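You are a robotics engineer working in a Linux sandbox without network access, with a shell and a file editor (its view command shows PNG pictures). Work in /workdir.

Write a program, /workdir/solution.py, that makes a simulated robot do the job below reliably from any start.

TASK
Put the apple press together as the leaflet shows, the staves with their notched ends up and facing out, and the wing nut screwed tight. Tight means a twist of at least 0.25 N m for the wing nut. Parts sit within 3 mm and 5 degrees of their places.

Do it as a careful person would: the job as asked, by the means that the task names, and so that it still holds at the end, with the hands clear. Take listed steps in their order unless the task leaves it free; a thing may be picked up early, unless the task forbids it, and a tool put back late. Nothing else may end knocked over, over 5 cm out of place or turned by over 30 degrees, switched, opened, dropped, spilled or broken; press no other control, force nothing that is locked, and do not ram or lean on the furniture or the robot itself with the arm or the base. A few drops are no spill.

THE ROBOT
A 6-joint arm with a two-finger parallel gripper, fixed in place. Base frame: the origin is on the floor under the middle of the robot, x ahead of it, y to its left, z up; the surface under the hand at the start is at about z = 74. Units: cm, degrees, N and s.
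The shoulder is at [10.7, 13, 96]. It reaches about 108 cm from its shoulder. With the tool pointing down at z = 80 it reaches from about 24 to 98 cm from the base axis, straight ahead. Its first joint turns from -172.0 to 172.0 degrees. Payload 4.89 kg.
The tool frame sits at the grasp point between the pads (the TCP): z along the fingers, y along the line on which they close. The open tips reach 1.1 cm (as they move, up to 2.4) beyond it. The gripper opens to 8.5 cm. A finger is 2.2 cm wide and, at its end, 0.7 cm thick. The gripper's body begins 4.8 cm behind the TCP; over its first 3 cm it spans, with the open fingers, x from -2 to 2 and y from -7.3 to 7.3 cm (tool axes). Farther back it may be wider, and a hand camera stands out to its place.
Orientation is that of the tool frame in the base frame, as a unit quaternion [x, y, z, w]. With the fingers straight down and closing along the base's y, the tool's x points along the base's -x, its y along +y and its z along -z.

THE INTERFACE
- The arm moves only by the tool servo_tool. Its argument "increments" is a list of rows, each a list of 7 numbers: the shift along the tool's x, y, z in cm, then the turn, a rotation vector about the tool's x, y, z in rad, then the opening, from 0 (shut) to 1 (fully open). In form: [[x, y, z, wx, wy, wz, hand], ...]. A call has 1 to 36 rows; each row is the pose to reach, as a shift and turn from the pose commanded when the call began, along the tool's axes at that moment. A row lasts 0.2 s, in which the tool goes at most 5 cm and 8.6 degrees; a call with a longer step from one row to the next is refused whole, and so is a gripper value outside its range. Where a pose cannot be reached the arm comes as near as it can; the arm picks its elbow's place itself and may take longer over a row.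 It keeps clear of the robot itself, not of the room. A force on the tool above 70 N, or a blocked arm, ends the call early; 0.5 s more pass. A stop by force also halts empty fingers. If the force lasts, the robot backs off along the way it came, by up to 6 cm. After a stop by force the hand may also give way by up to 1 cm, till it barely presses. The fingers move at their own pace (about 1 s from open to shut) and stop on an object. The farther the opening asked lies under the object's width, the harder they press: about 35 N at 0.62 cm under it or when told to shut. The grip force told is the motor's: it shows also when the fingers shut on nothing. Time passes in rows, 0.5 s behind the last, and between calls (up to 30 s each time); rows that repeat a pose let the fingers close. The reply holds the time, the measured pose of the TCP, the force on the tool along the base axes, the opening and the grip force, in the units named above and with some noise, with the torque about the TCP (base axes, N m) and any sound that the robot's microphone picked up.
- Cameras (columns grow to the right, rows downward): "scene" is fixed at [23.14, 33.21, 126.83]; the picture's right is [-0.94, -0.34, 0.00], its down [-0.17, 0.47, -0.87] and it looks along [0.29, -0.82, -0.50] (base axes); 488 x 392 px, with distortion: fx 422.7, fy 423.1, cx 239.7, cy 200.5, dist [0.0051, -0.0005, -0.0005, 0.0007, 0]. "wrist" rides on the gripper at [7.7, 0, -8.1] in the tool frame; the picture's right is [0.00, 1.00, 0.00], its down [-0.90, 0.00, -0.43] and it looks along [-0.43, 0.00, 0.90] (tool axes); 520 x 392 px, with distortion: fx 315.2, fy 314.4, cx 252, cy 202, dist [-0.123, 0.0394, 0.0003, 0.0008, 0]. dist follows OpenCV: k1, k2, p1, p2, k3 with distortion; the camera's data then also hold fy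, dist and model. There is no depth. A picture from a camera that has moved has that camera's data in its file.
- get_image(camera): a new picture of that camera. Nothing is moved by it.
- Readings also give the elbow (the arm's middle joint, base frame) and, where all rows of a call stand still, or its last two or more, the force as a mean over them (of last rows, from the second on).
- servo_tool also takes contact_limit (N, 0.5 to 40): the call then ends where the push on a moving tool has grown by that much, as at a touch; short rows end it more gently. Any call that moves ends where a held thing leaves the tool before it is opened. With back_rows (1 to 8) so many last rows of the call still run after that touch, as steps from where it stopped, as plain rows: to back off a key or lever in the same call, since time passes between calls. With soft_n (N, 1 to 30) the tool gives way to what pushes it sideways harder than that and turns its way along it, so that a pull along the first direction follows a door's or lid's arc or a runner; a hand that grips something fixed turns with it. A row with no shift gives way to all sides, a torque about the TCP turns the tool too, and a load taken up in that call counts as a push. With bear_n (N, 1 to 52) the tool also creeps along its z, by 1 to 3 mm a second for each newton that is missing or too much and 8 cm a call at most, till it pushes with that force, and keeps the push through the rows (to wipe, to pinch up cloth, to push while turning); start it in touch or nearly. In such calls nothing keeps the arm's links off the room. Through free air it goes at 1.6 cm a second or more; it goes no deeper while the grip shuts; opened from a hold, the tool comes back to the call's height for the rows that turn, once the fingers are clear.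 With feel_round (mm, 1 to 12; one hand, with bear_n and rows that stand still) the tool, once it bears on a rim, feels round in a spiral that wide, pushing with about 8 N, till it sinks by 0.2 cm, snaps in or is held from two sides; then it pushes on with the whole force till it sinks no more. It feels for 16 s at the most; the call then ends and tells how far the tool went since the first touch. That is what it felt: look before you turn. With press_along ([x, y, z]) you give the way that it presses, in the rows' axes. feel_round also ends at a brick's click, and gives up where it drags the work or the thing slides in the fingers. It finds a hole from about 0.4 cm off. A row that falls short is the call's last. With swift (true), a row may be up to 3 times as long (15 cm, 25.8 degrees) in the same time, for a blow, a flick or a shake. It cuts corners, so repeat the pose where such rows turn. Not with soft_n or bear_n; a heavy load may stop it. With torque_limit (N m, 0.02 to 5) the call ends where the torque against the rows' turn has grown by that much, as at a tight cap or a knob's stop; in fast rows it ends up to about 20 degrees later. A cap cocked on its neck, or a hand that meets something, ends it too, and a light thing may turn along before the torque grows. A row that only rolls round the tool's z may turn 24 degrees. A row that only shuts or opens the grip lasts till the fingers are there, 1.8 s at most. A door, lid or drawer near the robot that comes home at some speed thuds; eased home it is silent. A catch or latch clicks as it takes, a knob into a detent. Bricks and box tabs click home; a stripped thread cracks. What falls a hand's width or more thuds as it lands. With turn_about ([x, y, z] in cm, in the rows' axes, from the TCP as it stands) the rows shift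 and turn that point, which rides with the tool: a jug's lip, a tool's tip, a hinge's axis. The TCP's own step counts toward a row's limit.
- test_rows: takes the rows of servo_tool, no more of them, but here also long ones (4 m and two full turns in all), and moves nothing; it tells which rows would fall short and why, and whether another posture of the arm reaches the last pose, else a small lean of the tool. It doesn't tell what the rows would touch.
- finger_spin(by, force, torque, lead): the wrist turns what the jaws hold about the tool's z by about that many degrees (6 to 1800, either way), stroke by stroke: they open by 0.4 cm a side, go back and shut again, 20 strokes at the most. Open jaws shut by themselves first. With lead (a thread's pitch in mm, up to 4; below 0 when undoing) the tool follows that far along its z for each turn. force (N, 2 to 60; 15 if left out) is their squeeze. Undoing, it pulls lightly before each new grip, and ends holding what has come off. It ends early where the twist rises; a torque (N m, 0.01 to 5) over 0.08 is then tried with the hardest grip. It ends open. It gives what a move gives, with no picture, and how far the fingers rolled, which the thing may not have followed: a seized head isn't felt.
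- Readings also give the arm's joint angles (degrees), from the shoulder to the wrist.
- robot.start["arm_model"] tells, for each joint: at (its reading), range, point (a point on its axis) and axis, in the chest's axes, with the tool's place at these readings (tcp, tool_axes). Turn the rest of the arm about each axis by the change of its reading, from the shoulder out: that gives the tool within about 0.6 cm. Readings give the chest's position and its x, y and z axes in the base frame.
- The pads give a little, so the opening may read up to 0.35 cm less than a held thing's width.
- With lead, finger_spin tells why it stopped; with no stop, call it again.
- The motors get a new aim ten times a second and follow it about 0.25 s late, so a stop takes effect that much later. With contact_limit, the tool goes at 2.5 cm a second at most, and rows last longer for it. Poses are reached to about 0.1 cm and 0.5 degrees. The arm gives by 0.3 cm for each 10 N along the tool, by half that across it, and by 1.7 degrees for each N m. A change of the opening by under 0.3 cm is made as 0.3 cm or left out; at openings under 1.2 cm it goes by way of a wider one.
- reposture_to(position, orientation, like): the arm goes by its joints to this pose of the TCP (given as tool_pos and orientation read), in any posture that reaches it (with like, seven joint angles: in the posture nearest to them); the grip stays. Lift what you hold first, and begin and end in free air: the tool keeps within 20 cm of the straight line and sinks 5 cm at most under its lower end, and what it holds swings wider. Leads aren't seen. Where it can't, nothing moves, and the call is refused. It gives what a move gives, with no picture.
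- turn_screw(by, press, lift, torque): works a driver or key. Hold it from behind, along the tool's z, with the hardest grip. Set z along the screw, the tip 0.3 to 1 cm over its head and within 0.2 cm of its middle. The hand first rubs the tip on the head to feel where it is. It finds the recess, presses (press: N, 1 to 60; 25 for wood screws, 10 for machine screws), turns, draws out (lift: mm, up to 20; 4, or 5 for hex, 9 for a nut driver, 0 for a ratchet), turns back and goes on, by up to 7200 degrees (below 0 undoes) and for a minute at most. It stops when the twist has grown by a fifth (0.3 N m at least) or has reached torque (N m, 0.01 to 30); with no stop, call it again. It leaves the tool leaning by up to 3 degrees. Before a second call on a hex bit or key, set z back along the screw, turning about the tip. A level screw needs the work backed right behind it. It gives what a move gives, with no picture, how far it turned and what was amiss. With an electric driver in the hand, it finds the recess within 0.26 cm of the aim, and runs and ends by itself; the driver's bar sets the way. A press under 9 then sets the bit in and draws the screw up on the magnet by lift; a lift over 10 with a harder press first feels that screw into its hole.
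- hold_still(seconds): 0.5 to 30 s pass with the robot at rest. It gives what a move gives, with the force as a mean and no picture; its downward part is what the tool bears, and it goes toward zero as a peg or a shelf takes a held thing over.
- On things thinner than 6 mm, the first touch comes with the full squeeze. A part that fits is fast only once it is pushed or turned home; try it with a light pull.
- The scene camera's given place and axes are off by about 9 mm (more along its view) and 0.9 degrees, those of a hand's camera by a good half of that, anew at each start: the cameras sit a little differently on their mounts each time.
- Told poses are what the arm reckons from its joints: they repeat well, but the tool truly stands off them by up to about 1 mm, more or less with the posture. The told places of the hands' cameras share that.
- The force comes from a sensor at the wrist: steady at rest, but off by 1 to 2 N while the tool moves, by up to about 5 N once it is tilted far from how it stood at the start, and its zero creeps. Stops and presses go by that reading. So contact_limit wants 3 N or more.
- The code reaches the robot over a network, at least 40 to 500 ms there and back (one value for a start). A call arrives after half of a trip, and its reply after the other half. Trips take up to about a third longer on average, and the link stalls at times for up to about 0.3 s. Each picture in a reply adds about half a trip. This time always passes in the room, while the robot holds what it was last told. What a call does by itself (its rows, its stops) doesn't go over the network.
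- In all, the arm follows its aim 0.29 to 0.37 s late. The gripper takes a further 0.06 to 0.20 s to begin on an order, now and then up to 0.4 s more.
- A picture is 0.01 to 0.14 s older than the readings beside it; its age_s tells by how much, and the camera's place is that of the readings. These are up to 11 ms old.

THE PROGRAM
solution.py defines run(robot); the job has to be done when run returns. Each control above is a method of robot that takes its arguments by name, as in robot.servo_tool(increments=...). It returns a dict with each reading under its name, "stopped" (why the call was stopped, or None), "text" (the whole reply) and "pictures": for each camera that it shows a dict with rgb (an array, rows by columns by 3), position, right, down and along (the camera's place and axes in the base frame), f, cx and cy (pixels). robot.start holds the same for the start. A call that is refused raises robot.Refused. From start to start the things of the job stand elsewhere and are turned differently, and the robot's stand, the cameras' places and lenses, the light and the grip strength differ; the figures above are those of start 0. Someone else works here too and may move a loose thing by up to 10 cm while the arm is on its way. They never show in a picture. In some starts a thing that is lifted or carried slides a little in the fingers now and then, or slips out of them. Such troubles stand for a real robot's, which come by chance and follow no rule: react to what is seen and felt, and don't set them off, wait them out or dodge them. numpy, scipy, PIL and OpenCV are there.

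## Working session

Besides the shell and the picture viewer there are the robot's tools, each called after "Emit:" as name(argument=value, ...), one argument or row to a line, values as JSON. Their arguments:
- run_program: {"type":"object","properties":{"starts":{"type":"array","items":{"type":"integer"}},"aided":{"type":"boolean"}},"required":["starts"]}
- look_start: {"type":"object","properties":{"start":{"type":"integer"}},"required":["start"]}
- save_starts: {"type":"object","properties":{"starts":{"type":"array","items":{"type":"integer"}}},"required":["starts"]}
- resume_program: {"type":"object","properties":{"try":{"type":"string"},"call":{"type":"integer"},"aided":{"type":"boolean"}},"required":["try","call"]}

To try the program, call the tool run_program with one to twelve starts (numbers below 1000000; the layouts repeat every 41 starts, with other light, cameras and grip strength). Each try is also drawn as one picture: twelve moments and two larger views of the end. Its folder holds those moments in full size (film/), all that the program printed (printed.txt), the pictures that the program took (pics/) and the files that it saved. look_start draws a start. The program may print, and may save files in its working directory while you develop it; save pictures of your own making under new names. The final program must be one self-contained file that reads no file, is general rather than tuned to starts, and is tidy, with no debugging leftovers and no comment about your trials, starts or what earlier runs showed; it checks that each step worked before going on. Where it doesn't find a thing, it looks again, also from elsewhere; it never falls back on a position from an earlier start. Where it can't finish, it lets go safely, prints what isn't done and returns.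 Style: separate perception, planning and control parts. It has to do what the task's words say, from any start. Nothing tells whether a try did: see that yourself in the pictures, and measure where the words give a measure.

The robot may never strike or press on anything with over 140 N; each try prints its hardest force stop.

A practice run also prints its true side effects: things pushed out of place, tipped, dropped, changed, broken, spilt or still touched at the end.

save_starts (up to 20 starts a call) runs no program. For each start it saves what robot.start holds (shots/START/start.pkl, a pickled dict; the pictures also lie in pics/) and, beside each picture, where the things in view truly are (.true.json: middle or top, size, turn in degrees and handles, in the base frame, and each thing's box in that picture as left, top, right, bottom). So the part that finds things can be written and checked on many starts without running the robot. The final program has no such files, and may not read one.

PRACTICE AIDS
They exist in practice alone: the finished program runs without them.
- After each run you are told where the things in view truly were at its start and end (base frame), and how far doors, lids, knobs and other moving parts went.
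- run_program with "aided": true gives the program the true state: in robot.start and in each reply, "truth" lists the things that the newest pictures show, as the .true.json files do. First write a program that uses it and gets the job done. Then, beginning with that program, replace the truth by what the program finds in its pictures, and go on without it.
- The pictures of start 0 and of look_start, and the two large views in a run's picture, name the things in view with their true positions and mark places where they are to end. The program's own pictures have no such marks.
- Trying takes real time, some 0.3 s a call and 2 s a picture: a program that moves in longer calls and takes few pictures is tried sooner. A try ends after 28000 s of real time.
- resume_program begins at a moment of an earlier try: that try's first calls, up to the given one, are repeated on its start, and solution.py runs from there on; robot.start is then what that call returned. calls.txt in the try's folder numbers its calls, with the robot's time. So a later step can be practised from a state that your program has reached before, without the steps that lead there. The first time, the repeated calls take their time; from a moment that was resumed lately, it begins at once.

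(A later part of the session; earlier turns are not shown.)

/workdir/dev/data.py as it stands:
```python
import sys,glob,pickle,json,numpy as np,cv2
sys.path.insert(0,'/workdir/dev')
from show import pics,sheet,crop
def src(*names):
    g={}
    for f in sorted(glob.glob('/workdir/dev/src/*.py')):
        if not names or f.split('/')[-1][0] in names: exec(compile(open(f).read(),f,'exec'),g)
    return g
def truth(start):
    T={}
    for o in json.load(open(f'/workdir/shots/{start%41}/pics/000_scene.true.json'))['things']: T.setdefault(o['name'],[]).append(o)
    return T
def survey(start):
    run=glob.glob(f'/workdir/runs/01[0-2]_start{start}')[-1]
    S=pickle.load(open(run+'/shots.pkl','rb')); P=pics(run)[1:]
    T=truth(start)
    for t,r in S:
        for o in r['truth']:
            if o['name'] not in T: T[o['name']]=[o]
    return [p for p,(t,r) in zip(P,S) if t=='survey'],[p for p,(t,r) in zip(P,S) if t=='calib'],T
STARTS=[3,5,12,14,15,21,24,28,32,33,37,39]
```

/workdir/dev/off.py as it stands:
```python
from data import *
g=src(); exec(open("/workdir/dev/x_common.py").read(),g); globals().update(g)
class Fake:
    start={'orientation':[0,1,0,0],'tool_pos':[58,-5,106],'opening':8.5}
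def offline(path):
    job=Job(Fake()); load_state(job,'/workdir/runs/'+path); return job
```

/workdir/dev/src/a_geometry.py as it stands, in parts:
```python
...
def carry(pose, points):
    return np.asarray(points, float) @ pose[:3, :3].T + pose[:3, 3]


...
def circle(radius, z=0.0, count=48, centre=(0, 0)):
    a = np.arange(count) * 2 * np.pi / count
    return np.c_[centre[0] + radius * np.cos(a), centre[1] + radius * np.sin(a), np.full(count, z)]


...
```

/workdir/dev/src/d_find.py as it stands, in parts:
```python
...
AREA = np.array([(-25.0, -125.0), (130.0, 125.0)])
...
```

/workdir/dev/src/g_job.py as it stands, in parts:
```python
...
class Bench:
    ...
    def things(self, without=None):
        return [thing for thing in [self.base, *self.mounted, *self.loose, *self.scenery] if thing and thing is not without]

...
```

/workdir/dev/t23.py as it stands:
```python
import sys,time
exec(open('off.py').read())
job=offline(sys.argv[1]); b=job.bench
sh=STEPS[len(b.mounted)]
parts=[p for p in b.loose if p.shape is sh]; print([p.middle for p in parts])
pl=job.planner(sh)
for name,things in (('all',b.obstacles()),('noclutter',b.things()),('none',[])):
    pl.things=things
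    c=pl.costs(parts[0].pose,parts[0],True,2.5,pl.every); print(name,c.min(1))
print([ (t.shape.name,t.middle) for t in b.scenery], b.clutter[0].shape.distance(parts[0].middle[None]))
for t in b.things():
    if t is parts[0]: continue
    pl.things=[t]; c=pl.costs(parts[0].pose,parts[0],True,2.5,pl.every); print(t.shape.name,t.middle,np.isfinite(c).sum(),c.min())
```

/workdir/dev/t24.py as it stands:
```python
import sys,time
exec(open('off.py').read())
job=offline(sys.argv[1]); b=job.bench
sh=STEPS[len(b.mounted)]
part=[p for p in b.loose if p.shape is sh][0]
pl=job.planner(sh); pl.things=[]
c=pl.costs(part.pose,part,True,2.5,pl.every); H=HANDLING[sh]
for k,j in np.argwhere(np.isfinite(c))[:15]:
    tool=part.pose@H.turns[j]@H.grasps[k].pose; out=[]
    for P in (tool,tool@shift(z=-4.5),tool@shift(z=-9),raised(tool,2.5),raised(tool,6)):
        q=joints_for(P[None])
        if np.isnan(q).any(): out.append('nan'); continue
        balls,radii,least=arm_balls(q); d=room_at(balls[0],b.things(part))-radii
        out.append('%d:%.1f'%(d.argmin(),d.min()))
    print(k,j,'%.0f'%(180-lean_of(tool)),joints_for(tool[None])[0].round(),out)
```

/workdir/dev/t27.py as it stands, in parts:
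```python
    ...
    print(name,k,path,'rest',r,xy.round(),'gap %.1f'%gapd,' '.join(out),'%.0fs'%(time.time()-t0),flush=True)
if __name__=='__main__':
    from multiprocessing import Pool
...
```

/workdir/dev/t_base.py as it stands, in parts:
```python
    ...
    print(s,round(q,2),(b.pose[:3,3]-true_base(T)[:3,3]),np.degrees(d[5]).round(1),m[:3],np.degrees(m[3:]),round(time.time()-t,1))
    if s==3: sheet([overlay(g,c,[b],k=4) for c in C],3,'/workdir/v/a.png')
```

Emit:
run_program(
  starts=[33,34,35,36,37,38,39,0],
  aided=true,
)

```text
start 33: the program ran to its end; ended at 787 s after 442 calls; force stops 0; side effects: none; picture: runs/032_start33/film.png
truly, at the start (base frame, cm): press base middle [63.2, 9.9, 84.0], turned -111.0 degrees; oak stave middle [57.6, 29.0, 79.5], turned -85.0 degrees; oak stave middle [67.2, 52.1, 79.5], turned 12.0 degrees; oak stave middle [38.2, 56.3, 79.5], turned -68.0 degrees; oak stave middle [47.4, 39.3, 79.5], turned -103.0 degrees; oak stave middle [69.5, 27.9, 79.5], turned 61.0 degrees; oak stave middle [79.0, 42.9, 79.5], turned -89.0 degrees; oak stave middle [69.1, 38.1, 79.5], turned 43.0 degrees; oak stave middle [63.2, 65.7, 79.5], turned -56.0 degrees; steel strainer middle [99.6, 11.4, 75.2], turned 26.0 degrees; iron hoop middle [90.3, -10.3, 74.9], turned 116.0 degrees; beech follower middle [81.8, 27.9, 78.6], turned 145.0 degrees; pressing block middle [35.9, 31.8, 75.2], turned 165.0 degrees; brass collar middle [27.8, 49.3, 74.6], turned 143.0 degrees; wing nut middle [36.3, 45.5, 75.2], turned 154.0 degrees; stave holder middle [55.8, 44.6, 75.3], turned -45.0 degrees
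truly, at the end (base frame, cm): press base middle [63.3, 9.9, 84.0], turned -111.0 degrees; oak stave middle [70.0, 7.3, 82.5], turned 69.0 degrees; oak stave middle [66.8, 3.9, 82.5], turned 24.0 degrees; oak stave middle [58.7, 11.7, 82.5], turned -111.0 degrees; oak stave middle [61.8, 15.0, 82.5], turned -156.0 degrees; oak stave middle [66.5, 15.1, 82.5], turned 159.0 degrees; oak stave middle [69.9, 11.9, 82.5], turned 114.0 degrees; oak stave middle [62.1, 3.8, 82.5], turned -21.0 degrees; oak stave middle [58.8, 7.0, 82.5], turned -66.0 degrees; iron hoop middle [64.3, 9.4, 86.5], turned -112.0 degrees; beech follower middle [64.2, 9.4, 84.0], turned 174.0 degrees; pressing block middle [64.4, 9.4, 89.8], turned 69.0 degrees; brass collar middle [64.3, 9.4, 91.6], turned -85.0 degrees; wing nut middle [64.3, 9.5, 93.9], turned -138.0 degrees
05] t 753.2  [-0.2, -2.2, 3.3] 5.54 
   turn 2051 [-0.04 -0.14 -0.08] [0.08, 0.02, 0.05] t 762.3  [-1.4, -2.9, 4.3] 5.54 
   turn 2174 [ 0.08 -0.2  -0.1 ] [-0.03, -0.03, -0.33] t 771.6 stopped in row 9: the torque grew by the amount asked; the commanded pose is now the measured one [-1.7, 0.9, 0.8] 5.54 
   twist [0.25, -0.25, 0.38]
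   twist [-0.19, 0.29, 0.39]
   twist [-0.06, -0.06, 0.57]
   tight after 2174.084557058164
    support strainer 0.00 of 0
    support stave 0.39 of 121
    support stave 0.83 of 72
    support stave 0.31 of 78
    support stave 0.42 of 127
    support stave 0.33 of 64
    support stave 0.48 of 97
    support stave 0.40 of 92
    support stave 0.44 of 68
    support hoop 0.78 of 371
    support follower 0.94 of 44
    support block 0.72 of 154
    support collar 0.33 of 68
    support wing nut 0.95 of 110
The press is put together and its wing nut is tight.

start 34: the program ran to its end; ended at 885 s after 483 calls; force stops 0; side effects: none; picture: runs/032_start34/film.png
truly, at the start (base frame, cm): press base middle [60.3, -30.0, 84.0], turned -90.0 degrees; oak stave middle [46.2, -0.6, 79.5], turned -72.0 degrees; oak stave middle [74.4, -4.3, 79.5], turned -47.0 degrees; oak stave middle [78.6, 8.3, 79.5], turned -72.0 degrees; oak stave middle [49.5, 12.5, 79.5], turned 117.0 degrees; oak stave middle [60.6, -17.3, 79.5], turned 158.0 degrees; oak stave middle [44.5, -18.6, 79.5], turned -147.0 degrees; oak stave middle [74.8, -26.3, 79.5], turned 38.0 degrees; oak stave middle [44.9, -7.8, 79.5], turned -129.0 degrees; steel strainer middle [64.5, -48.7, 75.2], turned -172.0 degrees; iron hoop middle [49.5, -57.9, 74.9], turned 82.0 degrees; beech follower middle [76.3, -69.0, 78.6], turned 55.0 degrees; pressing block middle [51.6, -10.0, 75.2], turned 81.0 degrees; brass collar middle [45.4, -35.8, 74.6], turned 82.0 degrees; wing nut middle [79.1, -11.9, 75.2], turned 69.0 degrees
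truly, at the end (base frame, cm): press base middle [60.3, -30.0, 84.0], turned -90.0 degrees; oak stave middle [65.8, -34.3, 82.5], turned 45.0 degrees; oak stave middle [61.5, -36.1, 82.5], turned 0.0 degrees; oak stave middle [67.6, -30.0, 82.5], turned 90.0 degrees; oak stave middle [57.2, -34.3, 82.5], turned -45.0 degrees; oak stave middle [55.4, -30.0, 82.5], turned -90.0 degrees; oak stave middle [57.2, -25.7, 82.5], turned -135.0 degrees; oak stave middle [65.8, -25.7, 82.5], turned 135.0 degrees; oak stave middle [61.5, -23.9, 82.5], turned 180.0 degrees; steel strainer middle [61.5, -30.0, 78.2], turned -180.0 degrees; iron hoop middle [61.5, -30.0, 86.5], turned -91.0 degrees; beech follower middle [61.5, -30.0, 84.0], turned 105.0 degrees; pressing block middle [61.5, -29.9, 89.8], turned -90.0 degrees; brass collar middle [61.5, -30.0, 91.6], turned -102.0 degrees; wing nut middle [61.5, -30.0, 93.9], turned 5.0 degrees
.01 -0.02 -0.09] [-0.01, -0.09, 0.03] t 853.0  [-4.7, 2.0, 5.2] 5.6 
   turn 2053 [-0.08 -0.08 -0.09] [0.01, 0.01, 0.03] t 861.9  [-3.3, 0.0, 3.1] 5.6 
   turn 2172 [-0.05 -0.11 -0.06] [-0.08, -0.17, -0.31] t 870.5 stopped in row 9: the torque grew by the amount asked; the commanded pose is now the measured one [-0.5, 0.9, 1.5] 5.56 
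   twist [-0.13, 0.49, 0.22]
   twist [-0.03, 0.28, 0.45]
   tight after 2171.652847254165
    support strainer 0.00 of 0
    support stave 0.60 of 76
    support stave 0.41 of 130
    support stave 0.37 of 62
    support stave 0.50 of 87
    support stave 0.52 of 92
    support stave 0.75 of 46
    support stave 0.41 of 117
    support stave 0.41 of 74
    support hoop 0.87 of 380
    support follower 0.91 of 46
    support block 0.71 of 154
    support collar 0.35 of 67
    support wing nut 0.92 of 110
The press is put together and its wing nut is tight.

start 35: the program ran to its end; ended at 855 s after 505 calls; force stops 0; side effects: none; picture: runs/032_start35/film.png
truly, at the start (base frame, cm): press base middle [65.0, 18.6, 84.0], turned -48.0 degrees; oak stave middle [65.6, 43.2, 79.5], turned 36.0 degrees; oak stave middle [31.5, 44.4, 79.5], turned 9.0 degrees; oak stave middle [53.7, 2.8, 79.5], turned -50.0 degrees; oak stave middle [47.1, 13.8, 79.5], turned 120.0 degrees; oak stave middle [59.3, 46.6, 79.5], turned 64.0 degrees; oak stave middle [56.6, 54.9, 79.5], turned -124.0 degrees; oak stave middle [45.3, 29.4, 79.5], turned 120.0 degrees; oak stave middle [93.6, 14.8, 79.5], turned 17.0 degrees; steel strainer middle [84.6, 8.7, 75.2], turned -52.0 degrees; iron hoop middle [74.1, -6.9, 74.9], turned -67.0 degrees; beech follower middle [105.4, 12.3, 78.6], turned 37.0 degrees; pressing block middle [72.6, 36.0, 75.2], turned -3.0 degrees; brass collar middle [40.6, 39.2, 74.6], turned 107.0 degrees; wing nut middle [40.3, 19.5, 75.2], turned -177.0 degrees; stave holder middle [52.3, 41.0, 75.3], turned -45.0 degrees
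truly, at the end (base frame, cm): press base middle [65.0, 18.6, 84.0], turned -48.0 degrees; oak stave middle [61.3, 15.4, 82.5], turned -48.0 degrees; oak stave middle [66.2, 25.4, 82.5], turned 177.0 degrees; oak stave middle [71.9, 19.0, 82.5], turned 87.0 degrees; oak stave middle [70.4, 23.4, 82.5], turned 131.0 degrees; oak stave middle [69.9, 14.8, 82.5], turned 41.0 degrees; oak stave middle [61.8, 23.9, 82.5], turned -138.0 degrees; oak stave middle [59.8, 19.8, 82.5], turned -93.0 degrees; oak stave middle [65.4, 13.3, 82.5], turned -3.0 degrees; steel strainer middle [65.9, 19.5, 78.2], turned 116.0 degrees; iron hoop middle [65.9, 19.3, 86.5], turned -49.0 degrees; beech follower middle [65.8, 19.4, 84.0], turned 76.0 degrees; pressing block middle [65.8, 19.4, 89.8], turned -49.0 degrees; brass collar middle [65.8, 19.4, 91.6], turned 157.0 degrees; wing nut middle [65.8, 19.4, 93.9], turned -123.0 degrees
.01 -0.08 -0.09] [-0.09, -0.06, 0.05] t 823.2  [-0.2, 0.7, 3.5] 5.56 
   turn 2052 [ 0.   -0.11 -0.11] [-0.13, 0.03, 0.04] t 832.1  [0.7, 0.8, 4.2] 5.59 
   turn 2172 [ 0.   -0.04 -0.07] [0.11, -0.01, -0.29] t 840.4 stopped in row 9: the torque grew by the amount asked; the commanded pose is now the measured one [-0.7, 0.1, 1.7] 5.56 
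   twist [-0.31, 0.12, 0.37]
   twist [-0.12, 0.0, 0.51]
   tight after 2172.461374068699
    support strainer 0.00 of 0
    support stave 0.38 of 126
    support stave 0.36 of 72
    support stave 0.45 of 92
    support stave 0.66 of 41
    support stave 0.49 of 73
    support stave 0.37 of 129
    support stave 0.27 of 60
    support stave 0.39 of 84
    support hoop 0.77 of 381
    support follower 0.89 of 46
    support block 0.62 of 144
    support collar 0.37 of 44
    support wing nut 0.89 of 102
The press is put together and its wing nut is tight.

start 36: the program ran to its end; ended at 664 s after 410 calls; force stops 0; side effects: none; picture: runs/032_start36/film.png
truly, at the start (base frame, cm): press base middle [38.7, -60.4, 84.0], turned 43.0 degrees; oak stave middle [20.7, -48.6, 79.5], turned -51.0 degrees; oak stave middle [24.9, -53.3, 79.5], turned -165.0 degrees; oak stave middle [75.0, -43.2, 79.5], turned 161.0 degrees; oak stave middle [61.9, -61.0, 79.5], turned 167.0 degrees; oak stave middle [41.9, -41.3, 79.5], turned -179.0 degrees; oak stave middle [69.6, -54.8, 79.5], turned -148.0 degrees; oak stave middle [72.2, -37.1, 79.5], turned 36.0 degrees; oak stave middle [34.7, -42.9, 79.5], turned -130.0 degrees; steel strainer middle [30.2, -80.5, 75.2], turned 8.0 degrees; iron hoop middle [-1.6, -86.6, 74.9], turned -81.0 degrees; beech follower middle [18.8, -95.1, 78.6], turned 149.0 degrees; pressing block middle [50.3, -34.0, 75.2], turned 166.0 degrees; brass collar middle [51.4, -21.7, 74.6], turned 172.0 degrees; wing nut middle [71.7, -28.5, 75.2], turned -121.0 degrees; stave holder middle [55.2, -45.2, 75.3], turned -135.0 degrees
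truly, at the end (base frame, cm): press base middle [38.7, -60.4, 84.0], turned 43.0 degrees; oak stave middle [44.0, -59.8, 82.5], turned 88.0 degrees; oak stave middle [33.4, -63.7, 82.5], turned -47.0 degrees; oak stave middle [33.7, -55.1, 82.5], turned -137.0 degrees; oak stave middle [42.3, -55.4, 82.5], turned 133.0 degrees; oak stave middle [31.8, -59.3, 82.5], turned -92.0 degrees; oak stave middle [38.1, -53.5, 82.5], turned 178.0 degrees; oak stave middle [42.0, -64.0, 82.5], turned 43.0 degrees; oak stave middle [37.7, -65.7, 82.5], turned -2.0 degrees; steel strainer middle [37.9, -59.5, 78.2], turned -17.0 degrees; iron hoop middle [-1.6, -86.6, 74.9], turned -81.0 degrees; beech follower middle [18.8, -95.1, 78.6], turned 149.0 degrees; pressing block middle [50.3, -34.0, 75.2], turned 166.0 degrees; brass collar middle [51.4, -21.7, 74.6], turned 172.0 degrees; wing nut middle [71.7, -28.5, 75.2], turned -121.0 degrees
no way to move the hoop
   at [  8.39 -69.45 101.71] t 591.6  [-0.6, 0.1, 0.7] 8.5 
    support follower 0.99 of 365
    support hoop 0.91 of 1069
Setback: found no way to move the hoop
   at [  8.32 -69.45 101.72] t 611.9  [-0.7, -0.5, 0.5] 8.5 
    support follower 0.98 of 362
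    support hoop 0.93 of 1070
Setback: found no way to move the hoop
   at [  8.33 -69.4  101.71] t 632.2  [-0.6, -1.1, 1.8] 8.5 
    support follower 0.98 of 360
    support hoop 0.91 of 1069
Setback: found no way to move the hoop
   at [  8.33 -69.45 101.7 ] t 652.7  [-0.4, -0.2, 0.8] 8.5 
    support strainer 0.99 of 112
    support stave 0.66 of 152
    support stave 0.73 of 147
    support stave 0.62 of 132
    support stave 0.54 of 151
    support stave 0.60 of 111
    support stave 0.60 of 162
    support stave 0.67 of 149
    support stave 0.60 of 134
Not mounted: hoop, follower, block, collar, wing nut

start 37: the program ran to its end; ended at 854 s after 471 calls; force stops 0; side effects: none; picture: runs/032_start37/film.png
truly, at the start (base frame, cm): press base middle [46.5, 50.4, 84.0], turned -135.0 degrees; oak stave middle [15.0, 86.3, 79.5], turned -56.0 degrees; oak stave middle [19.5, 62.5, 79.5], turned 151.0 degrees; oak stave middle [58.2, 59.3, 79.5], turned -66.0 degrees; oak stave middle [26.4, 96.8, 79.5], turned -127.0 degrees; oak stave middle [43.0, 75.8, 79.5], turned 116.0 degrees; oak stave middle [37.5, 83.4, 79.5], turned -165.0 degrees; oak stave middle [33.7, 93.2, 79.5], turned 139.0 degrees; oak stave middle [39.2, 63.1, 79.5], turned -95.0 degrees; steel strainer middle [76.7, 51.1, 75.2], turned -138.0 degrees; iron hoop middle [61.4, 27.1, 74.9], turned 128.0 degrees; beech follower middle [78.6, 34.3, 78.6], turned 148.0 degrees; pressing block middle [24.9, 52.1, 75.2], turned -162.0 degrees; brass collar middle [34.5, 41.9, 74.6], turned 39.0 degrees; wing nut middle [13.7, 66.9, 75.2], turned 84.0 degrees
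truly, at the end (base frame, cm): press base middle [46.5, 50.4, 84.0], turned -135.0 degrees; oak stave middle [47.3, 43.5, 82.5], turned 0.0 degrees; oak stave middle [41.2, 49.6, 82.5], turned -90.0 degrees; oak stave middle [53.4, 49.6, 82.5], turned 90.0 degrees; oak stave middle [43.0, 53.9, 82.5], turned -135.0 degrees; oak stave middle [51.6, 53.9, 82.5], turned 135.0 degrees; oak stave middle [47.3, 55.7, 82.5], turned -180.0 degrees; oak stave middle [51.6, 45.3, 82.5], turned 45.0 degrees; oak stave middle [43.0, 45.3, 82.5], turned -45.0 degrees; steel strainer middle [47.4, 49.6, 78.2], turned -165.0 degrees; iron hoop middle [47.3, 49.6, 86.5], turned 45.0 degrees; beech follower middle [47.4, 49.6, 84.0], turned -37.0 degrees; pressing block middle [47.3, 49.6, 89.8], turned -135.0 degrees; brass collar middle [47.4, 49.5, 91.6], turned 112.0 degrees; wing nut middle [47.3, 49.6, 93.9], turned -89.0 degrees
3.3] 5.56 
   turn 1870 [-0.01  0.   -0.11] [-0.02, -0.03, 0.06] t 819.9  [-1.2, 0.0, 3.4] 5.56 
   turn 2050 [ 0.    0.01 -0.09] [-0.1, 0.18, 0.05] t 829.9  [0.8, 1.2, 3.8] 5.56 
   turn 2174 [ 0.05 -0.04 -0.05] [-0.07, -0.01, -0.39] t 839.8 stopped in row 9: the torque grew by the amount asked; the commanded pose is now the measured one [-0.6, -0.1, 0.8] 5.56 
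   twist [-0.16, 0.06, 0.53]
   tight after 2173.5369741738455
    support strainer 0.00 of 0
    support stave 0.58 of 41
    support stave 0.32 of 97
    support stave 0.40 of 93
    support stave 0.28 of 70
    support stave 0.45 of 59
    support stave 0.33 of 100
    support stave 0.32 of 88
    support stave 0.29 of 87
    support hoop 0.83 of 366
    support follower 0.91 of 44
    support block 0.62 of 157
    support collar 0.27 of 73
    support wing nut 0.91 of 110
The press is put together and its wing nut is tight.

start 38: the program ran to its end; ended at 1348 s after 712 calls; force stops 0; side effects: none; picture: runs/032_start38/film.png
truly, at the start (base frame, cm): press base middle [73.3, 33.9, 84.0], turned 49.0 degrees; oak stave middle [46.9, 34.4, 79.5], turned 173.0 degrees; oak stave middle [36.5, 32.7, 79.5], turned 169.0 degrees; oak stave middle [62.4, 65.7, 79.5], turned 135.0 degrees; oak stave middle [64.7, 18.0, 79.5], turned -84.0 degrees; oak stave middle [37.4, 41.5, 79.5], turned 79.0 degrees; oak stave middle [65.8, 58.8, 79.5], turned -110.0 degrees; oak stave middle [35.7, 52.1, 79.5], turned 63.0 degrees; oak stave middle [60.2, 21.7, 79.5], turned 105.0 degrees; steel strainer middle [86.1, 19.8, 75.2], turned 36.0 degrees; iron hoop middle [76.5, 3.5, 74.9], turned 147.0 degrees; beech follower middle [99.2, 10.2, 78.6], turned 100.0 degrees; pressing block middle [58.1, 11.9, 75.2], turned -2.0 degrees; brass collar middle [50.3, 23.2, 74.6], turned -104.0 degrees; wing nut middle [26.0, 46.8, 75.2], turned -167.0 degrees; stave holder middle [52.3, 48.1, 75.3], turned -45.0 degrees
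truly, at the end (base frame, cm): press base middle [73.3, 33.9, 84.0], turned 49.0 degrees; oak stave middle [78.5, 35.0, 82.5], turned 93.0 degrees; oak stave middle [68.4, 30.1, 82.5], turned -42.0 degrees; oak stave middle [66.3, 34.3, 82.5], turned -86.0 degrees; oak stave middle [72.0, 40.7, 82.5], turned -176.0 degrees; oak stave middle [67.8, 38.7, 82.5], turned -131.0 degrees; oak stave middle [72.8, 28.6, 82.5], turned 4.0 degrees; oak stave middle [77.0, 30.6, 82.5], turned 49.0 degrees; oak stave middle [76.4, 39.2, 82.5], turned 139.0 degrees; steel strainer middle [72.4, 34.7, 78.2], turned -28.0 degrees; iron hoop middle [72.4, 34.7, 86.5], turned -131.0 degrees; beech follower middle [72.4, 34.7, 84.0], turned 131.0 degrees; pressing block middle [72.4, 34.7, 89.8], turned 48.0 degrees; brass collar middle [72.4, 34.7, 91.6], turned -176.0 degrees; wing nut middle [72.4, 34.6, 93.9], turned -116.0 degrees; leaflet middle [94.8, 45.7, 87.3], turned -41.0 degrees
5 -0.11 -0.07] [0.1, -0.04, 0.03] t 1315.5  [-1.6, -3.2, 3.9] 5.59 
   turn 2052 [ 0.02 -0.13 -0.11] [0.0, 0.26, 0.02] t 1325.0  [1.0, -3.4, 4.5] 5.59 
   turn 2172 [ 0.   -0.05 -0.07] [0.21, -0.07, -0.3] t 1333.8 stopped in row 9: the torque grew by the amount asked; the commanded pose is now the measured one [-1.7, -0.5, 1.8] 5.56 
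   twist [-0.02, 0.1, 0.35]
   twist [-0.07, 0.06, 0.43]
   tight after 2172.3008253549933
    support strainer 0.00 of 0
    support stave 0.51 of 99
    support stave 0.38 of 113
    support stave 0.52 of 60
    support stave 0.46 of 72
    support stave 0.64 of 39
    support stave 0.39 of 74
    support stave 0.48 of 105
    support stave 0.48 of 89
    support hoop 0.91 of 361
    support follower 0.98 of 39
    support block 0.72 of 153
    support collar 0.36 of 69
    support wing nut 0.94 of 109
The press is put together and its wing nut is tight.

start 39: the program ran to its end; ended at 1102 s after 500 calls; force stops 0; side effects: none; picture: runs/032_start39/film.png
truly, at the start (base frame, cm): press base middle [25.1, -73.6, 84.0], turned 134.0 degrees; oak stave middle [28.1, -56.2, 79.5], turned 106.0 degrees; oak stave middle [38.7, -23.2, 79.5], turned 2.0 degrees; oak stave middle [29.3, -41.9, 79.5], turned 97.0 degrees; oak stave middle [31.0, -36.1, 79.5], turned -175.0 degrees; oak stave middle [62.8, -34.8, 79.5], turned 12.0 degrees; oak stave middle [17.3, -59.1, 79.5], turned 119.0 degrees; oak stave middle [28.9, -49.3, 79.5], turned -117.0 degrees; oak stave middle [47.7, -59.6, 79.5], turned -117.0 degrees; steel strainer middle [8.2, -83.4, 75.2], turned 172.0 degrees; iron hoop middle [-3.1, -67.3, 74.9], turned 57.0 degrees; beech follower middle [-9.6, -94.7, 78.6], turned 163.0 degrees; pressing block middle [12.3, -52.2, 75.2], turned 36.0 degrees; brass collar middle [38.5, -38.4, 74.6], turned -6.0 degrees; wing nut middle [37.5, -63.2, 75.2], turned 124.0 degrees; stave holder middle [44.6, -48.8, 75.3], turned -135.0 degrees
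truly, at the end (base frame, cm): press base middle [25.1, -73.6, 84.0], turned 134.0 degrees; oak stave middle [20.1, -70.0, 82.5], turned -136.0 degrees; oak stave middle [30.4, -74.5, 82.5], turned 89.0 degrees; oak stave middle [28.5, -78.7, 82.5], turned 44.0 degrees; oak stave middle [18.2, -74.2, 82.5], turned -91.0 degrees; oak stave middle [24.4, -68.3, 82.5], turned 179.0 degrees; oak stave middle [28.7, -70.1, 82.5], turned 134.0 degrees; oak stave middle [24.2, -80.4, 82.5], turned -1.0 degrees; oak stave middle [19.9, -78.6, 82.5], turned -46.0 degrees; iron hoop middle [24.4, -74.4, 86.5], turned 134.0 degrees; beech follower middle [24.3, -74.4, 84.0], turned -75.0 degrees; pressing block middle [24.4, -74.4, 89.8], turned -45.0 degrees; brass collar middle [24.4, -74.3, 91.6], turned 13.0 degrees; wing nut middle [24.3, -74.4, 93.9], turned 140.0 degrees
.0] 5.56 
   turn 1870 [-0.13  0.03 -0.09] [0.13, -0.09, 0.05] t 1061.7  [-3.0, 0.9, 5.1] 5.56 
   turn 2051 [-0.28  0.04 -0.07] [0.1, 0.09, 0.05] t 1072.6  [-2.5, 2.8, 3.2] 5.56 
   turn 2174 [-0.19 -0.07 -0.1 ] [-0.02, -0.02, -0.37] t 1083.3 stopped in row 9: the torque grew by the amount asked; the commanded pose is now the measured one [0.2, 0.0, 0.2] 5.56 
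   twist [0.05, -0.03, 0.51]
   tight after 2174.3377228080562
    support strainer 0.00 of 0
    support stave 0.33 of 114
    support stave 0.34 of 57
    support stave 0.49 of 87
    support stave 0.46 of 55
    support stave 0.36 of 86
    support stave 0.51 of 102
    support stave 0.46 of 63
    support stave 0.34 of 81
    support hoop 0.82 of 361
    support follower 0.85 of 42
    support block 0.76 of 148
    support collar 0.46 of 41
    support wing nut 0.88 of 105
The press is put together and its wing nut is tight.

start 0: the program ran to its end; ended at 856 s after 420 calls; force stops 0; side effects: none; picture: runs/032_start0/film.png
truly, at the start (base frame, cm): press base middle [42.8, -50.6, 84.0], turned -87.0 degrees; oak stave middle [63.9, -5.3, 79.5], turned 178.0 degrees; oak stave middle [30.9, -35.3, 79.5], turned 139.0 degrees; oak stave middle [71.0, -21.6, 79.5], turned -147.0 degrees; oak stave middle [53.4, -63.9, 79.5], turned 16.0 degrees; oak stave middle [42.0, -34.1, 79.5], turned -80.0 degrees; oak stave middle [65.1, -33.9, 79.5], turned 36.0 degrees; oak stave middle [35.2, -11.9, 79.5], turned 49.0 degrees; oak stave middle [45.7, -18.5, 79.5], turned 165.0 degrees; steel strainer middle [63.6, -44.2, 75.2], turned 86.0 degrees; iron hoop middle [36.7, -83.2, 74.9], turned -157.0 degrees; beech follower middle [65.9, -75.0, 78.6], turned -47.0 degrees; pressing block middle [35.8, -22.8, 75.2], turned -95.0 degrees; brass collar middle [45.4, -25.5, 74.6], turned -110.0 degrees; wing nut middle [48.1, -6.2, 75.2], turned -160.0 degrees; stave holder middle [56.0, -23.0, 75.3], turned -90.0 degrees
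truly, at the end (base frame, cm): press base middle [42.8, -50.5, 84.0], turned -88.0 degrees; oak stave middle [50.0, -50.3, 82.5], turned 92.0 degrees; oak stave middle [39.4, -46.4, 82.5], turned -132.0 degrees; oak stave middle [48.4, -54.6, 82.5], turned 48.0 degrees; oak stave middle [37.8, -50.8, 82.5], turned -88.0 degrees; oak stave middle [39.8, -55.0, 82.5], turned -43.0 degrees; oak stave middle [43.6, -44.4, 82.5], turned -178.0 degrees; oak stave middle [48.0, -46.0, 82.5], turned 137.0 degrees; oak stave middle [44.2, -56.6, 82.5], turned 2.0 degrees; iron hoop middle [43.9, -50.5, 86.5], turned 93.0 degrees; beech follower middle [43.9, -50.6, 84.0], turned -79.0 degrees; pressing block middle [43.9, -50.5, 89.8], turned -87.0 degrees; brass collar middle [43.9, -50.4, 91.6], turned -3.0 degrees; wing nut middle [43.9, -50.5, 93.9], turned 166.0 degrees
, -0.01] t 817.4  [-3.4, -0.3, 3.9] 5.57 
   turn 2051 [-0.11 -0.06 -0.1 ] [0.13, -0.05, 0.01] t 827.8  [-0.5, -0.3, 3.1] 5.57 
   turn 2174 [-0.04 -0.03 -0.09] [0.16, 0.1, -0.32] t 837.5 stopped in row 9: the torque grew by the amount asked; the commanded pose is now the measured one [0.9, -1.1, 0.2] 5.57 
   twist [0.04, -0.13, 0.37]
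   twist [0.13, 0.05, 0.4]
   twist [0.07, -0.07, 0.57]
   tight after 2174.225576722532
    support strainer 0.00 of 0
    support stave 0.47 of 85
    support stave 0.72 of 60
    support stave 0.51 of 107
    support stave 0.54 of 65
    support stave 0.33 of 81
    support stave 0.37 of 124
    support stave 0.51 of 88
    support stave 0.42 of 85
    support hoop 0.89 of 370
    support follower 0.93 of 41
    support block 0.83 of 159
    support collar 0.30 of 68
    support wing nut 0.92 of 110
The press is put together and its wing nut is tight.
```

```bash
cd /workdir/dev; python3 rep2.py 032 | cut -c1-700; grep -h INF ../v/st.txt ../v/ot.txt | cut -c1-150; wc -l ../v/st.txt ../v/ot.txt; ls ../runs/032_start36/state*
```

```text
== 032_start0 <wing n H3.6/45>
 The press is put together and its wing nut is tight.
== 032_start33 seat1:0.00 <wing n H3.0/45>
 The press is put together and its wing nut is tight.
== 032_start34 <wing n H7.2/38> {wing 1.18 z75.2 d0,-1.0,0} {wing 1.17 z75.2 d0,-1.0,0} 0.05 <wing n H3.0/45>
 The press is put together and its wing nut is tight.
== 032_start35 seat1:1.19 seat2:1.14 seat3:1.23 seat4:1.19 seat5:1.20 seat6:1.16 seat7:1.11 seat8:1.28 seat9:-0.50 <wing n H3.0/45>
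 The press is put together and its wing nut is tight.
== 032_start36
 NOTE cut off hoop
 NOTE cut off hoop
 NOTE cut off hoop
 NOTE cut off hoop
 NOTE cut off hoop
 NOTE cut off hoop
 NOTE cut off hoop
 NOTE cut off hoop
 NOTE cut off hoop
 NOTE cut off hoop
 [248@422] found no way to move the hoop
 NOTE cut off hoop.
 NOTE cut off hoop..........
 Not mounted: hoop, follower, block, collar, wing nut
== 032_start37 seat1:1.50 seat2:1.73 seat3:-0.07 <wing n H3.1/38>
 The press is put together and its wing nut is tight.
== 032_start38 [84@169] the stave OUT {stave 1.18 z74.7 d1.0,0,0} {stave 1.15 z74.7 d1.0,0,0} 0.07 {stave 1.11 z75.9 d0,1.0,0} {stave 1.09 z75.9 d0,1.0,0} 0.08 <stave 0.5/40> [236@468] the stave OUT {stave 1.23 z79.5 d0,0,1.0} 0.02 <stave 1.7/24> <stave H5.1/35> <stave H8.7/0> {stave 1.17 z75.9 d0,1.0,0} {stave 1.16 z75.9 d0,1.0,0} 0.07 <stave H4.7/58> [320@779] the stave OUT {stave 1.16 z74.7 d-1.0,0,0} {stave 1.16 z74.7 d-1.0,0,0} 0.03 <stave H5.7/22> <stave 1.7/24> [531@1032] the collar OUT {collar 1.21 z74.6 d0,0,1.0} 0.02 <collar 2.6/0> <wing n H3.0/45>
 [579@1094] the wing nut is not where it was {wing 1.15 z75.1 d-0.3,-1.0,0 FREE} {wing 1.16 z75.2 d0.3,1.0,0 FREE} 0.08 <wing n H3.0/45> <wing n 0.0/0>
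 The press is put together and its wing nut is tight.
== 032_start39 seat1:0.02 seat1:-0.03
 [318@687] the block is not where it was {block 1.22 z75.2 d0,0,1.0} 0.13 <block 0.8/12> [318@754] the block OUT {block 1.24 z75.2 d0,0,1.0} 0.05 <block 0.8/12> <wing n H4.0/30>
 The press is put together and its wing nut is tight.
stave 16 024_start11/state_198.pkl rest 1 [ 51. -39.] gap 1.0 st2 INF 3s
stave 28 025_start16/state_81.pkl rest 3 [27. 64.] gap 1.2 st0 st0 st0 st0 st2 st2 st2 INF 24s
stave 58 030_start26/state_279.pkl rest 3 [ 79. -41.] gap 2.2 INF 9s
follower 3 025_start17/state_277.pkl rest 1 [ 56. -41.] gap 0.2 INF 4s
  60 ../v/st.txt
  64 ../v/ot.txt
 124 total
../runs/032_start36/state_103.pkl
../runs/032_start36/state_129.pkl
../runs/032_start36/state_152.pkl
../runs/032_start36/state_176.pkl
../runs/032_start36/state_204.pkl
../runs/032_start36/state_227.pkl
../runs/032_start36/state_248.pkl
../runs/032_start36/state_37.pkl
../runs/032_start36/state_58.pkl
../runs/032_start36/state_78.pkl
```

```bash
cd /workdir/dev; sed -i 's/^for name,things in/np.set_printoptions(linewidth=250)\nfor name,things in/' t23.py; python3 t23.py 032_start36/state_248.pkl; python3 t24.py 032_start36/state_248.pkl
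```

```text
[array([ -1.53, -86.58,  74.86])]
all [inf inf inf inf inf inf inf inf inf inf inf inf inf inf inf inf inf inf inf inf]
noclutter [0.45 0.45 0.81 0.81 1.59 1.59  inf  inf  inf  inf 1.45 1.45 1.81 1.81 2.59 2.59  inf  inf  inf  inf]
none [0.45 0.45 0.81 0.81 1.59 1.59  inf  inf  inf  inf 1.45 1.45 1.81 1.81 2.59 2.59  inf  inf  inf  inf]
[('leaflet', array([ 49.37, -91.84,  87.65])), ('stave holder', array([ 55.23, -45.15,  75.25]))] [17.95]
base [ 38.75 -60.4   83.96] 12 0.45313317261336644
strainer [ 37.98 -59.57  78.16] 12 0.45313317261336644
stave [ 42.43 -55.44  82.51] 12 0.45313317261336644
stave [ 31.91 -59.35  82.51] 12 0.45313317261336644
stave [ 37.76 -65.64  82.51] 12 0.45313317261336644
stave [ 38.2  -53.51  82.51] 12 0.45313317261336644
stave [ 42.11 -64.02  82.51] 12 0.45313317261336644
stave [ 33.85 -55.13  82.51] 12 0.45313317261336644
stave [ 44.05 -59.8   82.51] 12 0.45313317261336644
stave [ 33.53 -63.71  82.51] 12 0.45313317261336644
follower [ 18.9  -95.04  78.55] 12 0.45313317261336644
block [ 50.34 -33.94  75.17] 12 0.45313317261336644
collar [ 51.46 -21.7   74.59] 12 0.45313317261336644
wing nut [ 71.82 -28.45  75.16] 12 0.45313317261336644
leaflet [ 49.37 -91.84  87.65] 12 0.45313317261336644
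stave holder [ 55.23 -45.15  75.25] 12 0.45313317261336644
0 0 0 [-106.   54.   68.  121.   90.  155.] ['26:17.6', '27:17.6', '27:21.0', '27:17.6', '27:18.0']
1 0 0 [-106.   54.   68.  121.   90.  -25.] ['26:17.6', '27:17.6', '27:21.0', '27:17.6', '27:18.0']
2 0 12 [-108.   50.   80.  140.   85.  154.] ['27:20.2', '27:20.9', '27:21.7', '27:20.2', '27:20.2']
3 0 12 [-108.   50.   80.  140.   85.  -26.] ['27:20.2', '27:20.9', '27:21.7', '27:20.2', '27:20.2']
4 0 24 [-110.   48.   89.  159.   79.  153.] ['20:21.7', '20:21.6', '20:22.7', '20:21.7', '20:21.7']
5 0 24 [-110.   48.   89.  159.   79.  -27.] ['20:21.7', '20:21.6', '20:22.7', '20:21.7', '20:21.7']
10 0 0 [-106.   54.   68.  121.   90.  155.] ['26:17.6', '27:17.6', '27:21.0', '27:17.6', '27:18.0']
11 0 0 [-106.   54.   68.  121.   90.  -25.] ['26:17.6', '27:17.6', '27:21.0', '27:17.6', '27:18.0']
12 0 12 [-108.   50.   80.  140.   85.  154.] ['27:20.2', '27:20.9', '27:21.7', '27:20.2', '27:20.2']
13 0 12 [-108.   50.   80.  140.   85.  -26.] ['27:20.2', '27:20.9', '27:21.7', '27:20.2', '27:20.2']
14 0 24 [-110.   48.   89.  159.   79.  153.] ['20:21.7', '20:21.6', '20:22.7', '20:21.7', '20:21.7']
15 0 24 [-110.   48.   89.  159.   79.  -27.] ['20:21.7', '20:21.6', '20:22.7', '20:21.7', '20:21.7']
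```

```bash
cd /workdir/dev; cat > t28.py <<'E'
"""clutter maps: t28.py state..."""
import sys
exec(open('off.py').read())
def draw(path,k=2.0):
    b=offline(path).bench; f=b.clutter[0].shape.field; h=(f<0).sum(0)*2
    im=cv2.resize(np.dstack([255-h*6]*3).astype(np.uint8),None,fx=2*k,fy=2*k,interpolation=cv2.INTER_NEAREST)
    px=lambda p:(np.round((np.asarray(p)[...,:2]-AREA[0]+1)*k)[...,::-1]).astype(np.int32)
    cv2.polylines(im,[cv2.convexHull(px(b.table.corners))],True,(0,160,0))
    for t in b.things(): cv2.polylines(im,[cv2.convexHull(px(carry(t.pose,t.shape.corners)))],True,(0,0,255))
    cv2.circle(im,px((0,0)).tolist(),8,(255,0,0),-1); im=im[::-1,::-1].copy(); cv2.putText(im,path[:12],(5,15),0,.5,(255,0,0)); return im
if __name__=='__main__':
    L=[draw(p) for p in sys.argv[1:]]; L+=[L[0]*0]*(-len(L)%3)
    cv2.imwrite('/workdir/v/a.png',np.vstack([np.hstack(L[i:i+3]) for i in range(0,len(L),3)]))
E
cd ../runs; S=$(for d in 032_start36 032_start39 030_start28 032_start37 030_start29 026_start25; do echo $d/$(ls $d | grep state_ | sort -t_ -k2 -n | head -1); done); cd ../dev; python3 t28.py $S; python3 - <<'E'
import cv2,glob,numpy as np
F=sorted(glob.glob('/workdir/runs/032_start36/pics/*wrist.png'))[1:10]; L=[cv2.resize(cv2.imread(f),None,fx=.96,fy=.96) for f in F]
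a=cv2.imread('/workdir/v/a.png'); b=np.vstack([np.hstack(L[i:i+3]) for i in (0,6)]); w=min(a.shape[1],b.shape[1]); cv2.imwrite('/workdir/v/a.png',np.vstack([a[:,:w],b[:,:w]]))
E
```

```text
(no output)
```

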